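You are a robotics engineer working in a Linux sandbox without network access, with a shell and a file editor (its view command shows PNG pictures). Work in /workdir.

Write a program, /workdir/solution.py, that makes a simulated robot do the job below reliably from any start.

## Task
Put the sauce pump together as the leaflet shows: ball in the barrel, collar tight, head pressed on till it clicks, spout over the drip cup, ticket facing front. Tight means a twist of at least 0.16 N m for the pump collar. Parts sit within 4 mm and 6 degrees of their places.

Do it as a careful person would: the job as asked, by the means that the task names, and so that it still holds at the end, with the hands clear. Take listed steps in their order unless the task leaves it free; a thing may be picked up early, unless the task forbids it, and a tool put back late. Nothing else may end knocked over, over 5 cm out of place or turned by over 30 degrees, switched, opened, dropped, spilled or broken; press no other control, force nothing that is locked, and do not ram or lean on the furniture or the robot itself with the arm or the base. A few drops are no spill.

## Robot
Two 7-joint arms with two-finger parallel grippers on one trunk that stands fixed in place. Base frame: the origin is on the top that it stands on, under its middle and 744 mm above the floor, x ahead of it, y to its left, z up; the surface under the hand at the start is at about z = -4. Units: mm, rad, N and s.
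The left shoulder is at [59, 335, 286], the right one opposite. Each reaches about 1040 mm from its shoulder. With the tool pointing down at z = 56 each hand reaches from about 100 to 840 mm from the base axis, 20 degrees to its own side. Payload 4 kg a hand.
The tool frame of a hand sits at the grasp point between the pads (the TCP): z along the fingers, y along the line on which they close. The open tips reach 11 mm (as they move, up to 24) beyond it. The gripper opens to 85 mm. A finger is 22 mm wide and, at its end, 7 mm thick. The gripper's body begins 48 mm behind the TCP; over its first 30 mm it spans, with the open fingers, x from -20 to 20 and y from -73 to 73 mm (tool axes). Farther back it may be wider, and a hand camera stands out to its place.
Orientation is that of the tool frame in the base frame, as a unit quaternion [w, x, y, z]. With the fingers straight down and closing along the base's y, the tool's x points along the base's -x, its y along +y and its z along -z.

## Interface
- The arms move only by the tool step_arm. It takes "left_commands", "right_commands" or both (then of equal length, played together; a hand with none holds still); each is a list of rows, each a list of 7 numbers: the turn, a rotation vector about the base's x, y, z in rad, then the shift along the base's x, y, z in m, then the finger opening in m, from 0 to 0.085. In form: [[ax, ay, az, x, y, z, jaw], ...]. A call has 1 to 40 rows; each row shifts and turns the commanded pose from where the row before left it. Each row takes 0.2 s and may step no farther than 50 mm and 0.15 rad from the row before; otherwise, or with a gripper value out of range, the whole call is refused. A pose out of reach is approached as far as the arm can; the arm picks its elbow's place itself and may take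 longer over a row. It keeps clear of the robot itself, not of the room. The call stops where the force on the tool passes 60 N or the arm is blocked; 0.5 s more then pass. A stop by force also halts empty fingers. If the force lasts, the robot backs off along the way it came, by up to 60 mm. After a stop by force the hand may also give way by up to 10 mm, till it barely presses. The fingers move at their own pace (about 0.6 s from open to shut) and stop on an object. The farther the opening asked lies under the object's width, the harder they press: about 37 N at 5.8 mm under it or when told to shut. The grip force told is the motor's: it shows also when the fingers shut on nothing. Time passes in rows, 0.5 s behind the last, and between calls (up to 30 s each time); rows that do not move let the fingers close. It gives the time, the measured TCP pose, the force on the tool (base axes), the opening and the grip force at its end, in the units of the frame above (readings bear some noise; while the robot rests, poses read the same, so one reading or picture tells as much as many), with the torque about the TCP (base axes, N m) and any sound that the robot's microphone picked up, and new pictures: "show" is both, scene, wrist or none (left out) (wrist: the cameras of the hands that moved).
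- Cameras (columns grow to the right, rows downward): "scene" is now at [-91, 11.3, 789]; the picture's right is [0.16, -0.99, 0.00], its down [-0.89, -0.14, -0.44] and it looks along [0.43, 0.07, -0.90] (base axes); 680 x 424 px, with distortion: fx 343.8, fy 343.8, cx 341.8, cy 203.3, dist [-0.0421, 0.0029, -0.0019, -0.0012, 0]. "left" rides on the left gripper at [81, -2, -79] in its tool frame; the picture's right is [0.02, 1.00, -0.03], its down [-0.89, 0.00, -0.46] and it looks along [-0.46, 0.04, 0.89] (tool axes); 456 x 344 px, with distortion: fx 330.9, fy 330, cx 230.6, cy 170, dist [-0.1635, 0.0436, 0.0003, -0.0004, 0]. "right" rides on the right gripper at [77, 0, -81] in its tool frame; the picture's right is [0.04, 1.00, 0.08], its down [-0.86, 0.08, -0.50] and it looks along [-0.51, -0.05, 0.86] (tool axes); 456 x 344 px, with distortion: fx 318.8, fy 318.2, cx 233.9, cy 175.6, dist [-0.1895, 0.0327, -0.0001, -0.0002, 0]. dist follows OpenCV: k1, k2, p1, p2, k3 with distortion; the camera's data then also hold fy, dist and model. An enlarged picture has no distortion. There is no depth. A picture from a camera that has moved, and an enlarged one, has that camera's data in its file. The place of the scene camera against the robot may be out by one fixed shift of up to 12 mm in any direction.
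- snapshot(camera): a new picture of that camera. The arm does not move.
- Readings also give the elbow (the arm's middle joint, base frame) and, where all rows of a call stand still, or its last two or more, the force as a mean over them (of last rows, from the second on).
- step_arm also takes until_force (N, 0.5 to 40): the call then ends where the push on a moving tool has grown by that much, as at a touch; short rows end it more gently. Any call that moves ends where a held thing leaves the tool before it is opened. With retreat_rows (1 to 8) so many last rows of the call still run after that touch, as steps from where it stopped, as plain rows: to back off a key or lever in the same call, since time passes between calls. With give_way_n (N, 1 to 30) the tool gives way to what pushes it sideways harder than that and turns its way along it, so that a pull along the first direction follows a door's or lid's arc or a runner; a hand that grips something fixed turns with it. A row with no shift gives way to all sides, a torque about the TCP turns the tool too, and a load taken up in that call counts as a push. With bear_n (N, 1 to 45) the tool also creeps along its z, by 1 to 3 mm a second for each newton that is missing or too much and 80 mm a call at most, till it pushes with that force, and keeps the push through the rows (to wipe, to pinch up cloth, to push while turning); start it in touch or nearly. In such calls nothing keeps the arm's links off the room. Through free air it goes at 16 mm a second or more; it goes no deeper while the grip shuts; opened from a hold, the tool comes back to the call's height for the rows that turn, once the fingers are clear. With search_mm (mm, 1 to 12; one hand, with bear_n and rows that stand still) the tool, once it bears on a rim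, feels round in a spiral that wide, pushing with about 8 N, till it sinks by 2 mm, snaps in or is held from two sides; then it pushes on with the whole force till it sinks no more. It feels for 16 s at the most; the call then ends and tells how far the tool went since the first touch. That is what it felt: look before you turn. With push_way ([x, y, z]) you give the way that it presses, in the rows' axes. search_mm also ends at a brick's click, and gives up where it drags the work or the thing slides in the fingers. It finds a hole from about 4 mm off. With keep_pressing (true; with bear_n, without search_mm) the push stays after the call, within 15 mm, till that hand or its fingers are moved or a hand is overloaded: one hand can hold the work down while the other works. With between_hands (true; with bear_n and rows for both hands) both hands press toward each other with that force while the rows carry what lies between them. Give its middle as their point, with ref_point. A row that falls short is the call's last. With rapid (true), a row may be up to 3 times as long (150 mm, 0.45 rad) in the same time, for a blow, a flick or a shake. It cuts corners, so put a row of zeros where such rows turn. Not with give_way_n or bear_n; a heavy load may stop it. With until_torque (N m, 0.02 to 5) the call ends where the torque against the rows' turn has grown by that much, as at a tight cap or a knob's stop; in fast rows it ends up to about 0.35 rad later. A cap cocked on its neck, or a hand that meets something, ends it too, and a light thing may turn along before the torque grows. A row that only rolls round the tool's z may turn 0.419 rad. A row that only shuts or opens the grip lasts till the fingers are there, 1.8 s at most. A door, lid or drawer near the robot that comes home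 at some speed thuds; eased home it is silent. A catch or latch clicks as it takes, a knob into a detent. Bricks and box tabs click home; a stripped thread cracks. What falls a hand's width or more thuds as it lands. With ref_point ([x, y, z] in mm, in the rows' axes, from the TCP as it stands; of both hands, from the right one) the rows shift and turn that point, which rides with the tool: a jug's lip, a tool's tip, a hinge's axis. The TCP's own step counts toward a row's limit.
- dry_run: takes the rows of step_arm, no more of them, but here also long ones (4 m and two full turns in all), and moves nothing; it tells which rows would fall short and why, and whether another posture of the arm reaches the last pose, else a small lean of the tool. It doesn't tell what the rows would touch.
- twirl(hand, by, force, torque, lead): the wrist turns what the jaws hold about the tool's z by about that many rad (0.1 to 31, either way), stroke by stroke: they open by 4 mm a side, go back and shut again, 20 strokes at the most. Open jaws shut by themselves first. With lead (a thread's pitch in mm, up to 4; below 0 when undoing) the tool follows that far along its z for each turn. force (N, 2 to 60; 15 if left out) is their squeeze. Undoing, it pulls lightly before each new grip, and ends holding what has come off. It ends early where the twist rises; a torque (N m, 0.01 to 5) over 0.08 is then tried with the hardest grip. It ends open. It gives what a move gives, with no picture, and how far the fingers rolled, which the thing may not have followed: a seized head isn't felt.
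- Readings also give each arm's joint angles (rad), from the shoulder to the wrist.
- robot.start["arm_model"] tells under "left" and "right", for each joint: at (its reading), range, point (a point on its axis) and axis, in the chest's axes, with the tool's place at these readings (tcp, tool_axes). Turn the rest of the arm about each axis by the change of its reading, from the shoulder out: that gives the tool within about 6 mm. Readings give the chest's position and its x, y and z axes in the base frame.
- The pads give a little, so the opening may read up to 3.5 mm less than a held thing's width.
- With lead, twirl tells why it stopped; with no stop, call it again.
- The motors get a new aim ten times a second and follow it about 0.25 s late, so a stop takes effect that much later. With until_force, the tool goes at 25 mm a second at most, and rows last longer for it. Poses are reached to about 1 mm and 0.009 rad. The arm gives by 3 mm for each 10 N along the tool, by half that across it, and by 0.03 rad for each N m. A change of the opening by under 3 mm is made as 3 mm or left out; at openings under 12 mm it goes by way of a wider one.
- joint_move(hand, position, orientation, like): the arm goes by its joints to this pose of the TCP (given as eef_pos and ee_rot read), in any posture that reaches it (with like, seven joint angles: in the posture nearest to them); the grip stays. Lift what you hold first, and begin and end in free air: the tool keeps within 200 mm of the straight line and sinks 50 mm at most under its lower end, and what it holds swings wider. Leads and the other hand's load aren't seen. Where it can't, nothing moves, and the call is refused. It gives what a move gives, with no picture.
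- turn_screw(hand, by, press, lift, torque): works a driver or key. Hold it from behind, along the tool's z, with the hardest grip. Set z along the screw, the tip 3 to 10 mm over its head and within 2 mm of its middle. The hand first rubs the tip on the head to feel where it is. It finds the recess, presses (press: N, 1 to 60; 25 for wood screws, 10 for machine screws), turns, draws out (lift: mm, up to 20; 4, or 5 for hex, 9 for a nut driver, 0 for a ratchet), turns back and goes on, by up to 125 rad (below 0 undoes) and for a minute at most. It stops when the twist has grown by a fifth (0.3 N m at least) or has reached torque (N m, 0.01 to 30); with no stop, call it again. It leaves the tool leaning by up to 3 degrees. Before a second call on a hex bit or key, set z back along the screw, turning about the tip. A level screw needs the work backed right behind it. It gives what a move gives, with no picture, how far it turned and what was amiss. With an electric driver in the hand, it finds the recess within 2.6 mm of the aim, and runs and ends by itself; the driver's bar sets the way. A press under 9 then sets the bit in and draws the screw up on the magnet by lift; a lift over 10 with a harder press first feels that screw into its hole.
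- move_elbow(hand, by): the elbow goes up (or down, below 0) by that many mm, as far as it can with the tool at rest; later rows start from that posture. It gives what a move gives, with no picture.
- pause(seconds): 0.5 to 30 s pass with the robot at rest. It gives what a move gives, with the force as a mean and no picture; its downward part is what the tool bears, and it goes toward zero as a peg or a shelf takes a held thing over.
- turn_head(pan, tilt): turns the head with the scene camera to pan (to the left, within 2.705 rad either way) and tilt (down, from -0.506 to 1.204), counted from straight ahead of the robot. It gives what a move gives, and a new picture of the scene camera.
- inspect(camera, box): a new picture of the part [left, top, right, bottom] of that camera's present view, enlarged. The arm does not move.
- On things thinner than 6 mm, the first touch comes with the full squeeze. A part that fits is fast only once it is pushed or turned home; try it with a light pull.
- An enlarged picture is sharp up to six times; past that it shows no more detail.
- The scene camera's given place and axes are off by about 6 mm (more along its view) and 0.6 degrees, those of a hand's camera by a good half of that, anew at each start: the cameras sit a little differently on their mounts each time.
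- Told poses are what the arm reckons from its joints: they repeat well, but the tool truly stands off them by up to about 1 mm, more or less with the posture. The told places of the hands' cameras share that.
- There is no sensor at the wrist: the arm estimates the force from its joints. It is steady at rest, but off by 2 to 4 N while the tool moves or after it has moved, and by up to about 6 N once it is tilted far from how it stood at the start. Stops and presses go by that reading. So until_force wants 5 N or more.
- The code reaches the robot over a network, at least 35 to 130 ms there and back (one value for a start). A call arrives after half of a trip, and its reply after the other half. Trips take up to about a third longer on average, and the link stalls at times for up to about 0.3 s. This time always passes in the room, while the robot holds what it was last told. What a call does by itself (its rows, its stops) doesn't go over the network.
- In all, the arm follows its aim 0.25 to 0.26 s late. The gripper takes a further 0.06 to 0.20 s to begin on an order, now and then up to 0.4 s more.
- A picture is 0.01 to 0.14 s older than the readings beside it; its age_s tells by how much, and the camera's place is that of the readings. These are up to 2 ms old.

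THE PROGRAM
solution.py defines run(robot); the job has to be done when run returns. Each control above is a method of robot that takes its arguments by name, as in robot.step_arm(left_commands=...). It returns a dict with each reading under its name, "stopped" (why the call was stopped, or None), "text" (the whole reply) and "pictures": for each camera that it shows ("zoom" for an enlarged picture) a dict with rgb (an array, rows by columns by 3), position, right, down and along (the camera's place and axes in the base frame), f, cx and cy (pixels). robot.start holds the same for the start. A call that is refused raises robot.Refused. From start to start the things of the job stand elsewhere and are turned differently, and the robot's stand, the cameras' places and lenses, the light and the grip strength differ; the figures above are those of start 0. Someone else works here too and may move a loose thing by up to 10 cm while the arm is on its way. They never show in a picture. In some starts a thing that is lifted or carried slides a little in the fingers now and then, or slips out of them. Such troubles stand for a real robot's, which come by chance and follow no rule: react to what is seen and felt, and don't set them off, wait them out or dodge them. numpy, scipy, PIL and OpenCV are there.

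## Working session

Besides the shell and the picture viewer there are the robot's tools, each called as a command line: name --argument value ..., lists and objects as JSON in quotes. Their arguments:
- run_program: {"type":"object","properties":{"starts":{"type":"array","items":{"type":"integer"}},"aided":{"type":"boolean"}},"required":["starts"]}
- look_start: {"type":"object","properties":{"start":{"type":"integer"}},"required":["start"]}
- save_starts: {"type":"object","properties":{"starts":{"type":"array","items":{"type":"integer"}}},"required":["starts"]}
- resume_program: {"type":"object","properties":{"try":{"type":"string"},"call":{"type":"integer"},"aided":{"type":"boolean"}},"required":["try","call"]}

Start 0 reads:
t: 0.0
left_eef_pos: [487.3, 583.7, 291.3]
left_ee_rot: [0.0, 0.0, 1.0, 0.0]
left_force: [0.0, 0.0, 0.0]
left_torque: [0.0, 0.0, 0.0]
left_opening: 85.1
left_grip_force: 0.1
left_joint angles: [-0.183, 0.497, 0.595, 1.319, -0.274, 1.405, -2.375]
left_elbow: [259.0, 374.0, 653.9]
right_eef_pos: [375.6, -12.9, 351.2]
right_ee_rot: [0.0, 0.0, 1.0, 0.0]
right_force: [0.0, 0.0, 0.0]
right_torque: [0.0, 0.0, 0.0]
right_opening: 85.1
right_grip_force: 0.1
right_joint angles: [0.803, 0.323, 0.026, 1.323, -0.007, 1.494, 2.365]
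right_elbow: [157.1, -236.9, 685.2]
chest position: [-0.3, -0.0, 285.9]
chest axes: [[1.0, -0.0002, 0.0], [0.0002, 1.0, 0.0], [0.0, 0.0, 1.0]]
head pan, tilt: [0.161, 1.115]
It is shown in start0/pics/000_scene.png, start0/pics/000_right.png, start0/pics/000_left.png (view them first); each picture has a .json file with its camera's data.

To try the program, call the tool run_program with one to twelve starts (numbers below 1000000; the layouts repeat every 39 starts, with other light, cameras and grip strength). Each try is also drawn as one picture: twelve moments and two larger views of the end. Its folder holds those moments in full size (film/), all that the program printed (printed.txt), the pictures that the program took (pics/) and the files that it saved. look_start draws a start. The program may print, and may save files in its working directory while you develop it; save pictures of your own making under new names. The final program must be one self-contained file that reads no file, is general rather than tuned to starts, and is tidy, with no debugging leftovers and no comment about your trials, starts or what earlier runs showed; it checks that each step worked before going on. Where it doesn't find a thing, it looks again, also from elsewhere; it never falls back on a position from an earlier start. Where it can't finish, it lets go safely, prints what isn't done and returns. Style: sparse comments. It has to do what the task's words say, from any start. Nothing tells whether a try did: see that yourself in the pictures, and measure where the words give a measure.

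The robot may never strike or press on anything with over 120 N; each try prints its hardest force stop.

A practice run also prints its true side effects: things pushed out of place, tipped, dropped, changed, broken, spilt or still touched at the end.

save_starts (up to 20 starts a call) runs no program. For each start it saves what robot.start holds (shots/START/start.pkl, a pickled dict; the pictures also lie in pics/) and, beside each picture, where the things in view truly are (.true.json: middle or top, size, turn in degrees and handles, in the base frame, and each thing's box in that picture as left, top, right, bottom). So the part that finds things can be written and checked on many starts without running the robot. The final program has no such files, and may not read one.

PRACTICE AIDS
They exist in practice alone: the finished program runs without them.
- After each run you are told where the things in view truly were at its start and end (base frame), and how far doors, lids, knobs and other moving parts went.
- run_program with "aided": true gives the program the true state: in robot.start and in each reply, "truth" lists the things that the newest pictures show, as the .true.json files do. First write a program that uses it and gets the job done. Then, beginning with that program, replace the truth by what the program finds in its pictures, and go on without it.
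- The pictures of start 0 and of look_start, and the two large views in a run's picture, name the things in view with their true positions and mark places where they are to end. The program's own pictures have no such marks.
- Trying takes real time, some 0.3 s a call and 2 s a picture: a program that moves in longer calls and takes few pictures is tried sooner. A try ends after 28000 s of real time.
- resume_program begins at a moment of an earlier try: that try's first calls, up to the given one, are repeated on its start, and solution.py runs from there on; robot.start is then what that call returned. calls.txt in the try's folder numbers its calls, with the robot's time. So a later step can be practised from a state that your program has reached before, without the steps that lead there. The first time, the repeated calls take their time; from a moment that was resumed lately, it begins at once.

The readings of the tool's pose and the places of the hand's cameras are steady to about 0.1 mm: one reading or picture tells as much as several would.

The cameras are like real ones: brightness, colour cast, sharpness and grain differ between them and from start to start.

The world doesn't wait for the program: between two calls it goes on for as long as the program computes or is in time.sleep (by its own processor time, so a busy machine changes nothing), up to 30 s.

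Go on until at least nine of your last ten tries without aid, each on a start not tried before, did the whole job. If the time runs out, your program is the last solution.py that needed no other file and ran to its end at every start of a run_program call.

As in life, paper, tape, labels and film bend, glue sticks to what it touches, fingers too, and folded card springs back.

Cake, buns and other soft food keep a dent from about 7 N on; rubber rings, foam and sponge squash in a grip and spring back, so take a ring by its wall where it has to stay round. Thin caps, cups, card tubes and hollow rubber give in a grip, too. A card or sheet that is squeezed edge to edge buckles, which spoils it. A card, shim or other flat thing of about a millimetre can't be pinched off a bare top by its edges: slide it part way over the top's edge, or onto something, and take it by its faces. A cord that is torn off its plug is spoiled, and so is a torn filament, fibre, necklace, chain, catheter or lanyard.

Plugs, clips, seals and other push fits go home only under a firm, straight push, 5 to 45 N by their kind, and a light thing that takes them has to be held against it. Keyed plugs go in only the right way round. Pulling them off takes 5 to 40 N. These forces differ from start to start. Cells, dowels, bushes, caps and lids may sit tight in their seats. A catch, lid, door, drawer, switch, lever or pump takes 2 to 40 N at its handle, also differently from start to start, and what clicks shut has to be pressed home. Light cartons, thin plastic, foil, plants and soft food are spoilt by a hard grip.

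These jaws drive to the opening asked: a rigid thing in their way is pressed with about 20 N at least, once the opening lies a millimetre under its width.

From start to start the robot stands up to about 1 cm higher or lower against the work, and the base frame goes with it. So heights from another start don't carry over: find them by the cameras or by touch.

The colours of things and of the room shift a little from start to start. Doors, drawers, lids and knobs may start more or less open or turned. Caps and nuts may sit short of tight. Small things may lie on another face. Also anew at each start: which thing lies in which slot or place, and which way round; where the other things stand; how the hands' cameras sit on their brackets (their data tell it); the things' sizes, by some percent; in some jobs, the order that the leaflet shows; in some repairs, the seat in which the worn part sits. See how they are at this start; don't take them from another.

```bash
cd /workdir; ls -laR . | head -50; cat start0/pics/*.json; nproc; free -g; python3 -V; pip list 2>/dev/null
```

```text
.:
total 16
drwxr-xr-x  4 agent agent 4096 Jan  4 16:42 .
drwxr-xr-x 22 root  root  4096 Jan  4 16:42 ..
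drwxr-xr-x  2 agent agent 4096 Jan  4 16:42 pics
drwxr-xr-x  3 agent agent 4096 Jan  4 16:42 start0

./pics:
total 8
drwxr-xr-x 2 agent agent 4096 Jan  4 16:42 .
drwxr-xr-x 4 agent agent 4096 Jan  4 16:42 ..

./start0:
total 12
drwxr-xr-x 3 agent agent 4096 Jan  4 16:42 .
drwxr-xr-x 4 agent agent 4096 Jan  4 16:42 ..
drwxr-xr-x 2 agent agent 4096 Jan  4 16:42 pics

./start0/pics:
total 820
drwxr-xr-x 2 agent agent   4096 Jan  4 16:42 .
drwxr-xr-x 3 agent agent   4096 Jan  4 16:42 ..
-rw-r--r-- 1 agent agent    274 Jan  1  1970 000_left.json
-rw-r--r-- 1 agent agent 176566 Jan  1  1970 000_left.png
-rw-r--r-- 1 agent agent    277 Jan  1  1970 000_right.json
-rw-r--r-- 1 agent agent 230371 Jan  1  1970 000_right.png
-rw-r--r-- 1 agent agent    274 Jan  1  1970 000_scene.json
-rw-r--r-- 1 agent agent 402570 Jan  1  1970 000_scene.png
{"position": [405.8, 582.1, 370.4], "right": [-0.0164, 0.9993, 0.0347], "down": [0.888, -0.0014, 0.4598], "along": [0.4596, 0.0383, -0.8873], "f": 330.9, "cx": 230.6, "cy": 170.0, "fy": 330.0, "dist": [-0.1635, 0.0436, 0.0003, -0.0004, 0], "model": "radial", "age_s": 0.128}{"position": [299.1, -12.5, 431.7], "right": [-0.0384, 0.9957, -0.0843], "down": [0.8622, 0.0757, 0.5009], "along": [0.5052, -0.0534, -0.8614], "f": 318.8, "cx": 233.9, "cy": 175.6, "fy": 318.2, "dist": [-0.1895, 0.0327, -0.0001, -0.0002, 0], "model": "radial", "age_s": 0.129}{"position": [-91.0, 11.3, 789.0], "right": [0.1601, -0.9871, 0.0], "down": [-0.8863, -0.1438, -0.4403], "along": [0.4346, 0.0705, -0.8979], "f": 343.8, "cx": 341.8, "cy": 203.3, "fy": 343.8, "dist": [-0.0421, 0.0029, -0.0019, -0.0012, 0], "model": "radial", "age_s": 0.127}2
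               total        used        free      shared  buff/cache   available
Mem:               3           0           3           0           0           3
Swap:              0           0           0
Python 3.13.15
```

View /workdir/start0/pics/000_scene.png

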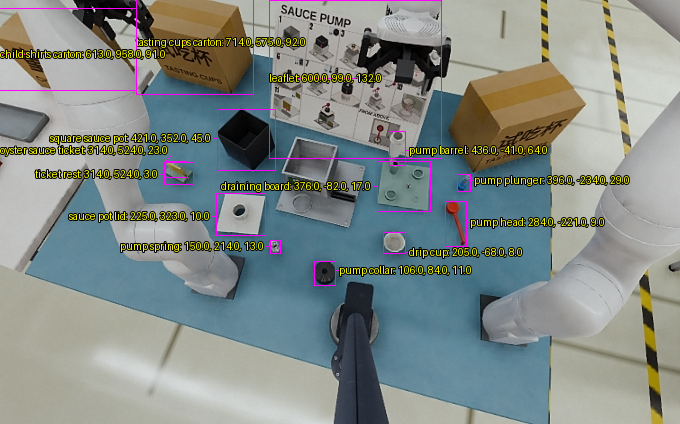

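View /workdir/start0/pics/000_right.png

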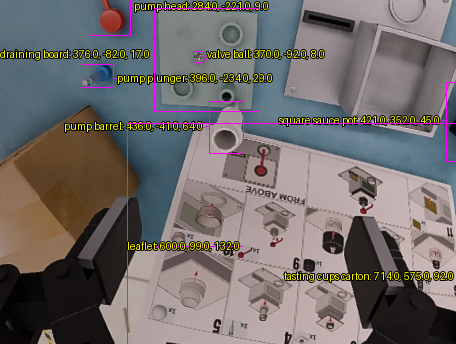

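View /workdir/start0/pics/000_left.png

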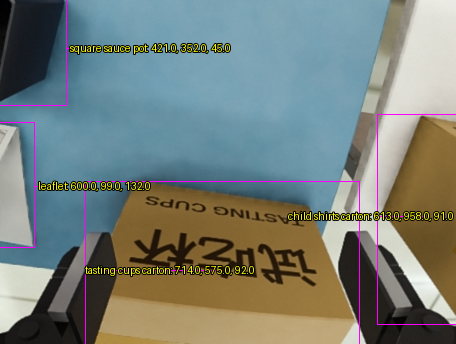

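save_starts --starts '[0,1,2,3,4,5,6,7,8,9,10,11,12,13,14,15,16,17,18,19]'

```text
shots/0: start.pkl, pics/000_scene.true.json, pics/000_right.true.json, pics/000_left.true.json
shots/1: start.pkl, pics/000_scene.true.json, pics/000_right.true.json, pics/000_left.true.json
shots/2: start.pkl, pics/000_scene.true.json, pics/000_right.true.json, pics/000_left.true.json
shots/3: start.pkl, pics/000_scene.true.json, pics/000_right.true.json, pics/000_left.true.json
shots/4: start.pkl, pics/000_scene.true.json, pics/000_right.true.json, pics/000_left.true.json
shots/5: start.pkl, pics/000_scene.true.json, pics/000_right.true.json, pics/000_left.true.json
shots/6: start.pkl, pics/000_scene.true.json, pics/000_right.true.json, pics/000_left.true.json
shots/7: start.pkl, pics/000_scene.true.json, pics/000_right.true.json, pics/000_left.true.json
shots/8: start.pkl, pics/000_scene.true.json, pics/000_right.true.json, pics/000_left.true.json
shots/9: start.pkl, pics/000_scene.true.json, pics/000_right.true.json, pics/000_left.true.json
shots/10: start.pkl, pics/000_scene.true.json, pics/000_right.true.json, pics/000_left.true.json
shots/11: start.pkl, pics/000_scene.true.json, pics/000_right.true.json, pics/000_left.true.json
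shots/12: start.pkl, pics/000_scene.true.json, pics/000_right.true.json, pics/000_left.true.json
shots/13: start.pkl, pics/000_scene.true.json, pics/000_right.true.json, pics/000_left.true.json
shots/14: start.pkl, pics/000_scene.true.json, pics/000_right.true.json, pics/000_left.true.json
shots/15: start.pkl, pics/000_scene.true.json, pics/000_right.true.json, pics/000_left.true.json
shots/16: start.pkl, pics/000_scene.true.json, pics/000_right.true.json, pics/000_left.true.json
shots/17: start.pkl, pics/000_scene.true.json, pics/000_right.true.json, pics/000_left.true.json
shots/18: start.pkl, pics/000_scene.true.json, pics/000_right.true.json, pics/000_left.true.json
shots/19: start.pkl, pics/000_scene.true.json, pics/000_right.true.json, pics/000_left.true.json
```

look_start --start 1

```text
t: 0.0
left_eef_pos: [535.6, 92.3, 268.6]
left_ee_rot: [0.0, -0.001, 1.0, 0.0]
left_force: [0.0, 0.0, 0.0]
left_torque: [0.0, 0.0, 0.0]
left_opening: 85.2
left_grip_force: 0.0
left_joint angles: [0.162, 0.628, -0.574, 1.199, 0.33, 1.405, 2.44]
left_elbow: [301.9, 296.9, 627.9]
right_eef_pos: [485.2, -336.3, 298.7]
right_ee_rot: [0.001, 0.0, 1.0, 0.0]
right_force: [0.0, 0.0, 0.0]
right_torque: [0.0, 0.0, 0.0]
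right_opening: 85.2
right_grip_force: 0.0
right_joint angles: [-0.775, 0.59, -1.283, 1.511, 0.565, 1.461, 2.62]
right_elbow: [217.0, -497.0, 639.2]
chest position: [0.0, 0.2, 285.7]
chest axes: [[1.0, 0.0005, 0.0], [-0.0005, 1.0, 0.0], [0.0, 0.0, 1.0]]
head pan, tilt: [-0.206, 1.201]
pictures: runs/002_start1/pics/000_scene.png, runs/002_start1/pics/000_right.png, runs/002_start1/pics/000_left.png
```

```bash
cd /workdir; ls shots/0 shots/0/pics; python3 -c "
import json
d=json.load(open('shots/0/pics/000_scene.true.json'))
print(type(d))
for k in (d if isinstance(d,list) else d.items()): print(k)
import pickle
s=pickle.load(open('shots/0/start.pkl','rb'))
for k,v in s.items():
    if k!='pictures': print(k,v)
for k,v in s['pictures'].items():
    print(k,{a:(b if a!='rgb' else b.shape) for a,b in v.items()})
"; python3 -c "import numpy, scipy, cv2, PIL; print(numpy.__version__, scipy.__version__, cv2.__version__, PIL.__version__)"; python3 -c "import torch"; python3 -c "import matplotlib"; python3 -c "import sklearn"; which gcc g++ cc; lscpu | head -30
```

```text
shots/0:
pics
start.pkl

shots/0/pics:
000_left.json
000_left.png
000_left.true.json
000_right.json
000_right.png
000_right.true.json
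000_scene.json
000_scene.png
000_scene.true.json
<class 'dict'>
('time_s', 0.0)
('things', [{'name': 'square sauce pot', 'centre': [421.0, 352.0, 45.0], 'size': [98.0, 98.0, 99.0], 'yaw': -25.0, 'tilt': 0, 'foot_top_z': [-4.0, 95.0], 'box': [217, 109, 275, 170]}, {'name': 'sauce pot lid', 'centre': [225.0, 323.0, 10.0], 'size': [106.0, 106.0, 28.0], 'yaw': -176.0, 'tilt': 0, 'foot_top_z': [-4.0, 24.0], 'box': [216, 193, 265, 235]}, {'name': 'pump barrel', 'centre': [436.0, -41.0, 64.0], 'size': [37.0, 37.0, 126.0], 'yaw': -121.0, 'tilt': 0, 'foot_top_z': [1.0, 128.0], 'box': [389, 131, 405, 165]}, {'name': 'valve ball', 'centre': [370.0, -92.0, 8.0], 'size': [13.0, 13.0, 13.0], 'yaw': 73.0, 'tilt': 0, 'foot_top_z': [1.0, 14.0]}, {'name': 'pump spring', 'centre': [150.0, 214.0, 13.0], 'size': [21.0, 21.0, 34.0], 'yaw': -60.0, 'tilt': 0, 'foot_top_z': [-4.0, 30.0], 'box': [270, 240, 280, 253]}, {'name': 'pump plunger', 'centre': [396.0, -234.0, 29.0], 'size': [22.0, 22.0, 66.0], 'yaw': -157.0, 'tilt': 0, 'foot_top_z': [-4.0, 62.0], 'box': [457, 174, 470, 191]}, {'name': 'drip cup', 'centre': [205.0, -68.0, 8.0], 'size': [51.0, 50.0, 25.0], 'yaw': -104.0, 'tilt': 0, 'foot_top_z': [-4.0, 21.0], 'box': [383, 232, 405, 253]}, {'name': 'oyster sauce ticket', 'centre': [314.0, 524.0, 23.0], 'size': [52.0, 4.0, 43.0], 'yaw': 71.0, 'tilt': 0, 'foot_top_z': [1.0, 45.0], 'box': [165, 161, 187, 177]}, {'name': 'pump collar', 'centre': [106.0, 84.0, 11.0], 'size': [50.0, 50.0, 30.0], 'yaw': -159.0, 'tilt': 0, 'foot_top_z': [-4.0, 26.0], 'box': [314, 261, 335, 285]}, {'name': 'pump head', 'centre': [284.0, -221.0, 9.0], 'size': [32.0, 113.0, 26.0], 'yaw': -71.0, 'tilt': 0, 'foot_top_z': [-4.0, 22.0], 'box': [445, 201, 466, 246]}, {'name': 'tasting cups carton', 'centre': [714.0, 575.0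, 92.0], 'size': [240.0, 154.0, 192.0], 'yaw': -100.0, 'tilt': 0, 'foot_top_z': [-4.0, 188.0], 'box': [136, -11, 253, 94]}, {'name': 'ticket rest', 'centre': [314.0, 524.0, 3.0], 'size': [66.0, 38.0, 15.0], 'yaw': -109.0, 'tilt': 0, 'foot_top_z': [-4.0, 11.0], 'box': [164, 162, 193, 184]}, {'name': 'draining board', 'centre': [376.0, -82.0, 17.0], 'size': [132.0, 132.0, 43.0], 'yaw': -90.0, 'tilt': 0, 'foot_top_z': [-4.0, 39.0], 'box': [377, 161, 430, 211]}, {'name': 'leaflet', 'centre': [600.0, 99.0, 132.0], 'size': [431.0, 198.0, 272.0], 'yaw': -100.0, 'tilt': 0, 'foot_top_z': [-4.0, 268.0], 'box': [269, 0, 441, 158]}, {'name': 'child shirts carton', 'centre': [613.0, 958.0, 91.0], 'size': [264.0, 150.0, 192.0], 'yaw': -97.0, 'tilt': 0, 'foot_top_z': [-4.0, 187.0], 'box': [-11, 8, 136, 90]}])
stopped None
text t: 0.0
left_eef_pos: [487.3, 583.7, 291.3]
left_ee_rot: [0.0, 0.0, 1.0, 0.0]
left_force: [0.0, 0.0, 0.0]
left_torque: [0.0, 0.0, 0.0]
left_opening: 85.1
left_grip_force: 0.1
left_joint angles: [-0.183, 0.497, 0.595, 1.319, -0.274, 1.405, -2.375]
left_elbow: [259.0, 374.0, 653.9]
right_eef_pos: [375.6, -12.9, 351.2]
right_ee_rot: [0.0, 0.0, 1.0, 0.0]
right_force: [0.0, 0.0, 0.0]
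right_torque: [0.0, 0.0, 0.0]
right_opening: 85.1
right_grip_force: 0.1
right_joint angles: [0.803, 0.323, 0.026, 1.323, -0.007, 1.494, 2.365]
right_elbow: [157.1, -236.9, 685.2]
chest position: [-0.3, -0.0, 285.9]
chest axes: [[1.0, -0.0002, 0.0], [0.0002, 1.0, 0.0], [0.0, 0.0, 1.0]]
head pan, tilt: [0.161, 1.115]
t 0.0
left_eef_pos [487.3, 583.7, 291.3]
left_ee_rot [0.0, 0.0, 1.0, 0.0]
left_force [0.0, 0.0, 0.0]
left_torque [0.0, 0.0, 0.0]
left_opening 85.1
left_grip_force 0.1
left_joint angles [-0.183, 0.497, 0.595, 1.319, -0.274, 1.405, -2.375]
left_elbow [259.0, 374.0, 653.9]
right_eef_pos [375.6, -12.9, 351.2]
right_ee_rot [0.0, 0.0, 1.0, 0.0]
right_force [0.0, 0.0, 0.0]
right_torque [0.0, 0.0, 0.0]
right_opening 85.1
right_grip_force 0.1
right_joint angles [0.803, 0.323, 0.026, 1.323, -0.007, 1.494, 2.365]
right_elbow [157.1, -236.9, 685.2]
chest position [-0.3, -0.0, 285.9]
chest axes [[1.0, -0.0002, 0.0], [0.0002, 1.0, 0.0], [0.0, 0.0, 1.0]]
head pan, tilt [0.161, 1.115]
arm_model {'left': {'at': [-0.18361, 0.49707, 0.59446, 1.31982, -0.27419, 1.40569, -2.37504], 'range': [[-3.05433, 3.05433], [-2.19911, 2.19911], [-3.05433, 3.05433], [0.03491, 2.53073], [-3.05433, 3.05433], [-2.04204, 2.04204], [-3.05433, 3.05433]], 'point': [[60.0, 330.0, -128.3], [59.0, 335.3, 0.0], [156.5, 359.9, 185.0], [259.2, 373.6, 368.2], [411.4, 511.5, 332.2], [486.8, 583.8, 314.8], [486.9, 583.7, 147.3]], 'axis': [[0.0, 0.0, -1.0], [-0.1826, 0.9832, 0.0], [0.4688, 0.0871, 0.879], [-0.6354, 0.7246, 0.2671], [0.7108, 0.6839, -0.1644], [-0.6933, 0.7206, 0.0001], [-0.0001, 0.0, -1.0]], 'slides': [False, False, False, False, False, False, False], 'tcp': [486.9, 583.7, 5.3], 'tool_axes': [[-1.0, 0.0005, 0.0001], [0.0004, 1.0, 0.0], [-0.0001, 0.0, -1.0]]}, 'right': {'at': [0.8025, 0.32376, 0.02531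, 1.32313, -0.00768, 1.49453, 2.36422], 'range': [[-3.05433, 3.05433], [-2.19911, 2.19911], [-3.05433, 3.05433], [0.03491, 2.53073], [-3.05433, 3.05433], [-2.04204, 2.04204], [-3.05433, 3.05433]], 'point': [[60.0, -330.0, -128.3], [63.9, -333.7, 0.0], [115.0, -290.1, 199.5], [157.0, -237.4, 398.9], [300.6, -87.0, 383.0], [375.7, -12.8, 375.0], [375.7, -12.7, 207.6]], 'axis': [[0.0, 0.0, 1.0], [-0.719, 0.695, 0.0], [-0.221, -0.2287, -0.9481], [-0.7021, 0.712, -0.008], [-0.7104, -0.6997, 0.0758], [-0.7017, 0.7124, -0.0004], [-0.0005, 0.0, 1.0]], 'slides': [False, False, False, False, False, False, False], 'tcp': [375.7, -12.6, 65.5], 'tool_axes': [[-1.0, -0.0004, -0.0005], [-0.0004, 1.0, 0.0], [0.0005, 0.0, -1.0]]}}
scene {'position': array([-91. ,  11.3, 789. ]), 'right': array([ 0.1601, -0.9871,  0.    ]), 'down': array([-0.8863, -0.1438, -0.4403]), 'along': array([ 0.4346,  0.0705, -0.8979]), 'f': 343.8, 'cx': 341.8, 'cy': 203.3, 'fy': 343.8, 'dist': array([-0.0421,  0.0029, -0.0019, -0.0012,  0.    ]), 'model': 'radial', 'age_s': 0.127, 'rgb': (424, 680, 3)}
right {'position': array([299.1, -12.5, 431.7]), 'right': array([-0.0384,  0.9957, -0.0843]), 'down': array([0.8622, 0.0757, 0.5009]), 'along': array([ 0.5052, -0.0534, -0.8614]), 'f': 318.8, 'cx': 233.9, 'cy': 175.6, 'fy': 318.2, 'dist': array([-1.895e-01,  3.270e-02, -1.000e-04, -2.000e-04,  0.000e+00]), 'model': 'radial', 'age_s': 0.129, 'rgb': (344, 456, 3)}
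left {'position': array([405.8, 582.1, 370.4]), 'right': array([-0.0164,  0.9993,  0.0347]), 'down': array([ 0.888 , -0.0014,  0.4598]), 'along': array([ 0.4596,  0.0383, -0.8873]), 'f': 330.9, 'cx': 230.6, 'cy': 170.0, 'fy': 330.0, 'dist': array([-0.1635,  0.0436,  0.0003, -0.0004,  0.    ]), 'model': 'radial', 'age_s': 0.128, 'rgb': (344, 456, 3)}
2.3.5 1.16.1 4.12.0 12.3.0Traceback (most recent call last):
  File "<string>", line 1, in <module>
    import torch
ModuleNotFoundError: No module named 'torch'
Traceback (most recent call last):
  File "<string>", line 1, in <module>
    import matplotlib
ModuleNotFoundError: No module named 'matplotlib'
Traceback (most recent call last):
  File "<string>", line 1, in <module>
    import sklearn
ModuleNotFoundError: No module named 'sklearn'
which: no gcc in (/usr/local/sbin:/usr/local/bin:/usr/sbin:/usr/bin:/sbin:/bin)
which: no g++ in (/usr/local/sbin:/usr/local/bin:/usr/sbin:/usr/bin:/sbin:/bin)
which: no cc in (/usr/local/sbin:/usr/local/bin:/usr/sbin:/usr/bin:/sbin:/bin)
bash: lscpu: command not found
```

View /workdir/runs/002_start1/pics/000_scene.png

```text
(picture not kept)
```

```bash
cd /workdir; cat > solution.py <<'EOF'
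import numpy as np, pickle
def run(robot):
    r = robot.step_arm(right_commands=[[0,0,0,0,-0.04,0.0,0.085]]*9)
    print(r['text'])
    r = robot.snapshot(camera='scene')
    print(r['text'])
    for box in ([265,0,445,160],[270,0,370,65],[345,10,445,75],[270,45,370,110],[340,55,440,120],[270,85,370,150],[340,95,440,160],[270,130,370,230],[370,125,480,220],[210,105,280,240],[160,150,200,195],[260,230,340,290],[375,195,475,260]):
        r = robot.inspect(camera='scene', box=box)
        print(r['text'])
        print({k:(v if k!='rgb' else v.shape) for k,v in r['pictures']['zoom'].items()})
EOF
```

```text
(no output)
```

run_program --starts '[0]'

```text
start 0: the program ran to its end; ended at 6 s after 15 calls; force stops 0; side effects: none; picture: runs/003_start0/film.png
truly, at the start (base frame, mm): square sauce pot middle [421.0, 352.0, 45.0], turned -25.0 degrees; sauce pot lid middle [225.0, 323.0, 10.0], turned -176.0 degrees; pump barrel middle [436.0, -41.0, 64.0], turned -121.0 degrees; valve ball middle [370.0, -92.0, 8.0], turned 73.0 degrees; pump spring middle [150.0, 214.0, 13.0], turned -60.0 degrees; pump plunger middle [396.0, -234.0, 29.0], turned -157.0 degrees; drip cup middle [205.0, -68.0, 8.0], turned -104.0 degrees; oyster sauce ticket middle [314.0, 524.0, 23.0], turned 71.0 degrees; pump collar middle [106.0, 84.0, 11.0], turned -159.0 degrees; pump head middle [284.0, -221.0, 9.0], turned -71.0 degrees; tasting cups carton middle [714.0, 575.0, 92.0], turned -100.0 degrees; ticket rest middle [314.0, 524.0, 3.0], turned -109.0 degrees; draining board middle [376.0, -82.0, 17.0], turned -90.0 degrees; leaflet middle [600.0, 99.0, 132.0], turned -100.0 degrees; child shirts carton middle [613.0, 958.0, 91.0], turned -97.0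 degrees
truly, at the end (base frame, mm): square sauce pot middle [421.0, 352.0, 45.0], turned -25.0 degrees; sauce pot lid middle [225.0, 323.0, 10.0], turned -176.0 degrees; pump barrel middle [436.0, -41.0, 64.0], turned -121.0 degrees; valve ball middle [370.0, -92.0, 8.0], turned 73.0 degrees; pump spring middle [150.0, 214.0, 13.0], turned -60.0 degrees; pump plunger middle [396.0, -234.0, 29.0], turned -157.0 degrees; drip cup middle [205.0, -68.0, 8.0], turned -104.0 degrees; oyster sauce ticket middle [314.0, 524.0, 23.0], turned 71.0 degrees; pump collar middle [106.0, 84.0, 11.0], turned -159.0 degrees; pump head middle [284.0, -221.0, 9.0], turned -71.0 degrees; tasting cups carton middle [714.0, 575.0, 92.0], turned -100.0 degrees; tasting cups carton middle [571.0, -336.0, 92.0], turned -62.0 degrees; ticket rest middle [314.0, 524.0, 3.0], turned -109.0 degrees; child shirts carton middle [613.0, 958.0, 91.0], turned -97.0 degrees
6,  0.0706, -0.8979]), 'f': 2194.5, 'cx': 28.5, 'cy': 955.3, 'age_s': 0.105, 'rgb': (423, 680, 3)}
6.46 times; it has an f, cx and cy of its own
{'position': array([-91. ,  11.2, 789. ]), 'right': array([ 0.1603, -0.9871,  0.    ]), 'down': array([-0.8862, -0.1439, -0.4403]), 'along': array([ 0.4346,  0.0706, -0.8979]), 'f': 2221.9, 'cx': 481.4, 'cy': 767.7, 'age_s': 0.121, 'rgb': (423, 680, 3)}
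6.44 times; it has an f, cx and cy of its own
{'position': array([-91. ,  11.2, 789. ]), 'right': array([ 0.1603, -0.9871,  0.    ]), 'down': array([-0.8862, -0.1439, -0.4403]), 'along': array([ 0.4346,  0.0706, -0.8979]), 'f': 2215.7, 'cx': 26.8, 'cy': 702.0, 'age_s': 0.115, 'rgb': (423, 680, 3)}
4.23 times; it has an f, cx and cy of its own
{'position': array([-91. ,  11.2, 789. ]), 'right': array([ 0.1603, -0.9871,  0.    ]), 'down': array([-0.8862, -0.1439, -0.4403]), 'along': array([ 0.4346,  0.0706, -0.8979]), 'f': 1453.1, 'cx': 432.3, 'cy': 310.1, 'age_s': 0.132, 'rgb': (423, 680, 3)}
4.42 times; it has an f, cx and cy of its own
{'position': array([-91. ,  11.2, 789. ]), 'right': array([ 0.1603, -0.9871,  0.    ]), 'down': array([-0.8862, -0.1439, -0.4403]), 'along': array([ 0.4346,  0.0706, -0.8979]), 'f': 1519.0, 'cx': -30.7, 'cy': 348.6, 'age_s': 0.125, 'rgb': (423, 680, 3)}
3.12 times; it has an f, cx and cy of its own
{'position': array([-91. ,  11.2, 789. ]), 'right': array([ 0.1603, -0.9871,  0.    ]), 'down': array([-0.8862, -0.1439, -0.4403]), 'along': array([ 0.4346,  0.0706, -0.8979]), 'f': 1071.0, 'cx': 642.8, 'cy': 308.0, 'age_s': 0.108, 'rgb': (423, 680, 3)}
9.32 times; it has an f, cx and cy of its own
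{'position': array([-91. ,  11.2, 789. ]), 'right': array([ 0.1603, -0.9871,  0.    ]), 'down': array([-0.8862, -0.1439, -0.4403]), 'along': array([ 0.4346,  0.0706, -0.8979]), 'f': 3204.4, 'cx': 1860.6, 'cy': 500.0, 'age_s': 0.135, 'rgb': (423, 680, 3)}
6.99 times; it has an f, cx and cy of its own
{'position': array([-91. ,  11.2, 789. ]), 'right': array([ 0.1603, -0.9871,  0.    ]), 'down': array([-0.8862, -0.1439, -0.4403]), 'along': array([ 0.4346,  0.0706, -0.8979]), 'f': 2404.5, 'cx': 633.6, 'cy': -186.8, 'age_s': 0.119, 'rgb': (423, 680, 3)}
6.44 times; it has an f, cx and cy of its own
{'position': array([-91. ,  11.2, 789. ]), 'right': array([ 0.1603, -0.9871,  0.    ]), 'down': array([-0.8862, -0.1439, -0.4403]), 'along': array([ 0.4346,  0.0706, -0.8979]), 'f': 2215.7, 'cx': -200.4, 'cy': 53.5, 'age_s': 0.112, 'rgb': (423, 680, 3)}
```

```bash
cd /workdir; ls runs/003_start0 runs/003_start0/*/; cat runs/003_start0/calls.txt | cut -c1-200; head -50 runs/003_start0/printed.txt
cat > mont.py <<'EOF'
import sys, cv2, numpy as np
def mont(files, out, cols=2, scale=1.0, label=True):
    ims=[cv2.imread(f) if isinstance(f,str) else f for f in files]
    ims=[cv2.resize(i,None,fx=scale,fy=scale,interpolation=cv2.INTER_AREA if scale<1 else cv2.INTER_CUBIC) for i in ims]
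    h=max(i.shape[0] for i in ims); w=max(i.shape[1] for i in ims)
    rows=(len(ims)+cols-1)//cols
    M=np.zeros((rows*h,cols*w,3),np.uint8)
    for k,i in enumerate(ims):
        y,x=(k//cols)*h,(k%cols)*w
        M[y:y+i.shape[0],x:x+i.shape[1]]=i
        if label and isinstance(files[k],str):
            p=files[k].split('/')
            cv2.putText(M,(p[-3] if len(p)>2 else '')+'/'+p[-1][:-4],(x+2,y+12),0,0.4,(0,255,255),1)
    cv2.imwrite(out,M)
if __name__=='__main__':
    mont(sys.argv[4:],sys.argv[1],int(sys.argv[2]),float(sys.argv[3]))
EOF
```

```text
runs/003_start0:
calls.txt
film
film.png
pics
printed.txt
solution.py

runs/003_start0/film/:
00_0s.png
01_0s.png
02_6s.png
03_6s.png
04_6s.png
05_6s.png
06_6s.png
07_6s.png
08_6s.png
09_6s.png
10_6s.png
11_6s.png

runs/003_start0/pics/:
000_left.json
000_left.png
000_right.json
000_right.png
000_scene.json
000_scene.png
003_scene.json
003_scene.png
004_zoom.json
004_zoom.png
005_zoom.json
005_zoom.png
006_zoom.json
006_zoom.png
007_zoom.json
007_zoom.png
008_zoom.json
008_zoom.png
009_zoom.json
009_zoom.png
010_zoom.json
010_zoom.png
011_zoom.json
011_zoom.png
012_zoom.json
012_zoom.png
013_zoom.json
013_zoom.png
014_zoom.json
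014_zoom.png
015_zoom.json
015_zoom.png
016_zoom.json
016_zoom.png
1 5.6 s step_arm
2 5.6 s snapshot
3 5.7 s inspect
4 5.7 s inspect
5 5.8 s inspect
6 5.8 s inspect
7 5.9 s inspect
8 5.9 s inspect
9 6.0 s inspect
10 6.0 s inspect
11 6.1 s inspect
12 6.1 s inspect
13 6.2 s inspect
14 6.2 s inspect
15 6.3 s inspect
t: 5.6
left_eef_pos: [487.3, 583.7, 291.3]
left_ee_rot: [0.0, 0.0, 1.0, 0.0]
left_force: [0.0, -0.2, 0.0]
left_torque: [0.06, 0.03, 0.0]
left_opening: 85.1
left_grip_force: 0.0
left_joint angles: [-0.183, 0.497, 0.595, 1.319, -0.274, 1.405, -2.375]
left_elbow: [259.0, 374.0, 653.9]
right_eef_pos: [376.6, -371.8, 351.7]
right_ee_rot: [0.0, 0.0, 1.0, 0.0]
right_force: [-0.6, -0.9, -0.8]
right_torque: [0.06, 0.03, -0.07]
right_opening: 85.1
right_grip_force: 0.1
right_joint angles: [-1.265, 0.564, -1.81, 1.67, 0.548, 1.613, 2.581]
right_elbow: [113.9, -544.0, 644.9]
right joints allow a turn about the tool's z of: [6.283, -1.047]
chest position: [-0.3, -0.0, 285.9]
chest axes: [[1.0, 0.0, 0.0], [0.0, 1.0, 0.0], [0.0, 0.0, 1.0]]
head pan, tilt: [0.161, 1.115]
taken
2.60 times; it has an f, cx and cy of its own
{'position': array([-91. ,  11.2, 789. ]), 'right': array([ 0.1603, -0.9871,  0.    ]), 'down': array([-0.8862, -0.1439, -0.4403]), 'along': array([ 0.4346,  0.0706, -0.8979]), 'f': 892.2, 'cx': 304.3, 'cy': 535.8, 'age_s': 0.128, 'rgb': (423, 680, 3)}
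6.32 times; it has an f, cx and cy of its own
{'position': array([-91. ,  11.2, 789. ]), 'right': array([ 0.1603, -0.9871,  0.    ]), 'down': array([-0.8862, -0.1439, -0.4403]), 'along': array([ 0.4346,  0.0706, -0.8979]), 'f': 2173.8, 'cx': 478.9, 'cy': 1301.5, 'age_s': 0.111, 'rgb': (423, 680, 3)}
6.29 times; it has an f, cx and cy of its own
{'position': array([-91. ,  11.2, 789. ]), 'right': array([ 0.1603, -0.9871,  0.    ]), 'down': array([-0.8862, -0.1439, -0.4403]), 'along': array([ 0.4346,  0.0706, -0.8979]), 'f': 2162.1, 'cx': -0.4, 'cy': 1233.1, 'age_s': 0.128, 'rgb': (423, 680, 3)}
6.42 times; it has an f, cx and cy of its own
{'position': array([-91. ,  11.2, 789. ]), 'right': array([ 0.1603, -0.9871,  0.    ]), 'down': array([-0.8862, -0.1439, -0.4403]), 'along': array([ 0.4346,  0.0706, -0.8979]), 'f': 2206.6, 'cx': 480.5, 'cy': 1023.3, 'age_s': 0.111, 'rgb': (423, 680, 3)}
6.38 times; it has an f, cx and cy of its own
{'position': array([-91. ,  11.2, 789. ]), 'right': array([ 0.1603, -0.9871,  0.    ]), 'down': array([-0.8862, -0.1439, -0.4403]), 'along': array([ 0.4346,  0.0706, -0.8979]), 'f': 2194.5, 'cx': 28.5, 'cy': 955.3, 'age_s': 0.105, 'rgb': (423, 680, 3)}
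6.46 times; it has an f, cx and cy of its own
{'position': array([-91. ,  11.2, 789. ]), 'right': array([ 0.1603, -0.9871,  0.    ]), 'down': array([-0.8862, -0.1439, -0.4403]), 'along': array([ 0.4346,  0.0706, -0.8979]), 'f': 2221.9, 'cx': 481.4, 'cy': 767.7, 'age_s': 0.121, 'rgb': (423, 680, 3)}
6.44 times; it has an f, cx and cy of its own
{'position': array([-91. ,  11.2, 789. ]), 'right': array([ 0.1603, -0.9871,  0.    ]), 'down': array([-0.8862, -0.1439, -0.4403]), 'along': array([ 0.4346,  0.0706, -0.8979]), 'f': 2215.7, 'cx': 26.8, 'cy': 702.0, 'age_s': 0.115, 'rgb': (423, 680, 3)}
4.23 times; it has an f, cx and cy of its own
{'position': array([-91. ,  11.2, 789. ]), 'right': array([ 0.1603, -0.9871,  0.    ]), 'down': array([-0.8862, -0.1439, -0.4403]), 'along': array([ 0.4346,  0.0706, -0.8979]), 'f': 1453.1, 'cx': 432.3, 'cy': 310.1, 'age_s': 0.132, 'rgb': (423, 680, 3)}
4.42 times; it has an f, cx and cy of its own
{'position': array([-91. ,  11.2, 789. ]), 'right': array([ 0.1603, -0.9871,  0.    ]), 'down': array([-0.8862, -0.1439, -0.4403]), 'along': array([ 0.4346,  0.0706, -0.8979]), 'f': 1519.0, 'cx': -30.7, 'cy': 348.6, 'age_s': 0.125, 'rgb': (423, 680, 3)}
3.12 times; it has an f, cx and cy of its own
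{'position': array([-91. ,  11.2, 789. ]), 'right': array([ 0.1603, -0.9871,  0.    ]), 'down': array([-0.8862, -0.1439, -0.4403]), 'along': array([ 0.4346,  0.0706, -0.8979]), 'f': 1071.0, 'cx': 642.8, 'cy': 308.0, 'age_s': 0.108, 'rgb': (423, 680, 3)}
9.32 times; it has an f, cx and cy of its own
{'position': array([-91. ,  11.2, 789. ]), 'right': array([ 0.1603, -0.9871,  0.    ]), 'down': array([-0.8862, -0.1439, -0.4403]), 'along': array([ 0.4346,  0.0706, -0.8979]), 'f': 3204.4, 'cx': 1860.6, 'cy': 500.0, 'age_s': 0.135, 'rgb': (423, 680, 3)}
6.99 times; it has an f, cx and cy of its own
{'position': array([-91. ,  11.2, 789. ]), 'right': array([ 0.1603, -0.9871,  0.    ]), 'down': array([-0.8862, -0.1439, -0.4403]), 'along': array([ 0.4346,  0.0706, -0.8979]), 'f': 2404.5, 'cx': 633.6, 'cy': -186.8, 'age_s': 0.119, 'rgb': (423, 680, 3)}
6.44 times; it has an f, cx and cy of its own
{'position': array([-91. ,  11.2, 789. ]), 'right': array([ 0.1603, -0.9871,  0.    ]), 'down': array([-0.8862, -0.1439, -0.4403]), 'along': array([ 0.4346,  0.0706, -0.8979]), 'f': 2215.7, 'cx': -200.4, 'cy': 53.5, 'age_s': 0.112, 'rgb': (423, 680, 3)}
```

```bash
cd /workdir; mkdir -p v; P=runs/003_start0/pics; python3 mont.py v/a.png 2 1 $P/00[5-9]_zoom.png $P/010_zoom.png;  python3 mont.py v/b.png 2 1 $P/01[1-6]_zoom.png
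```

```text
(no output)
```

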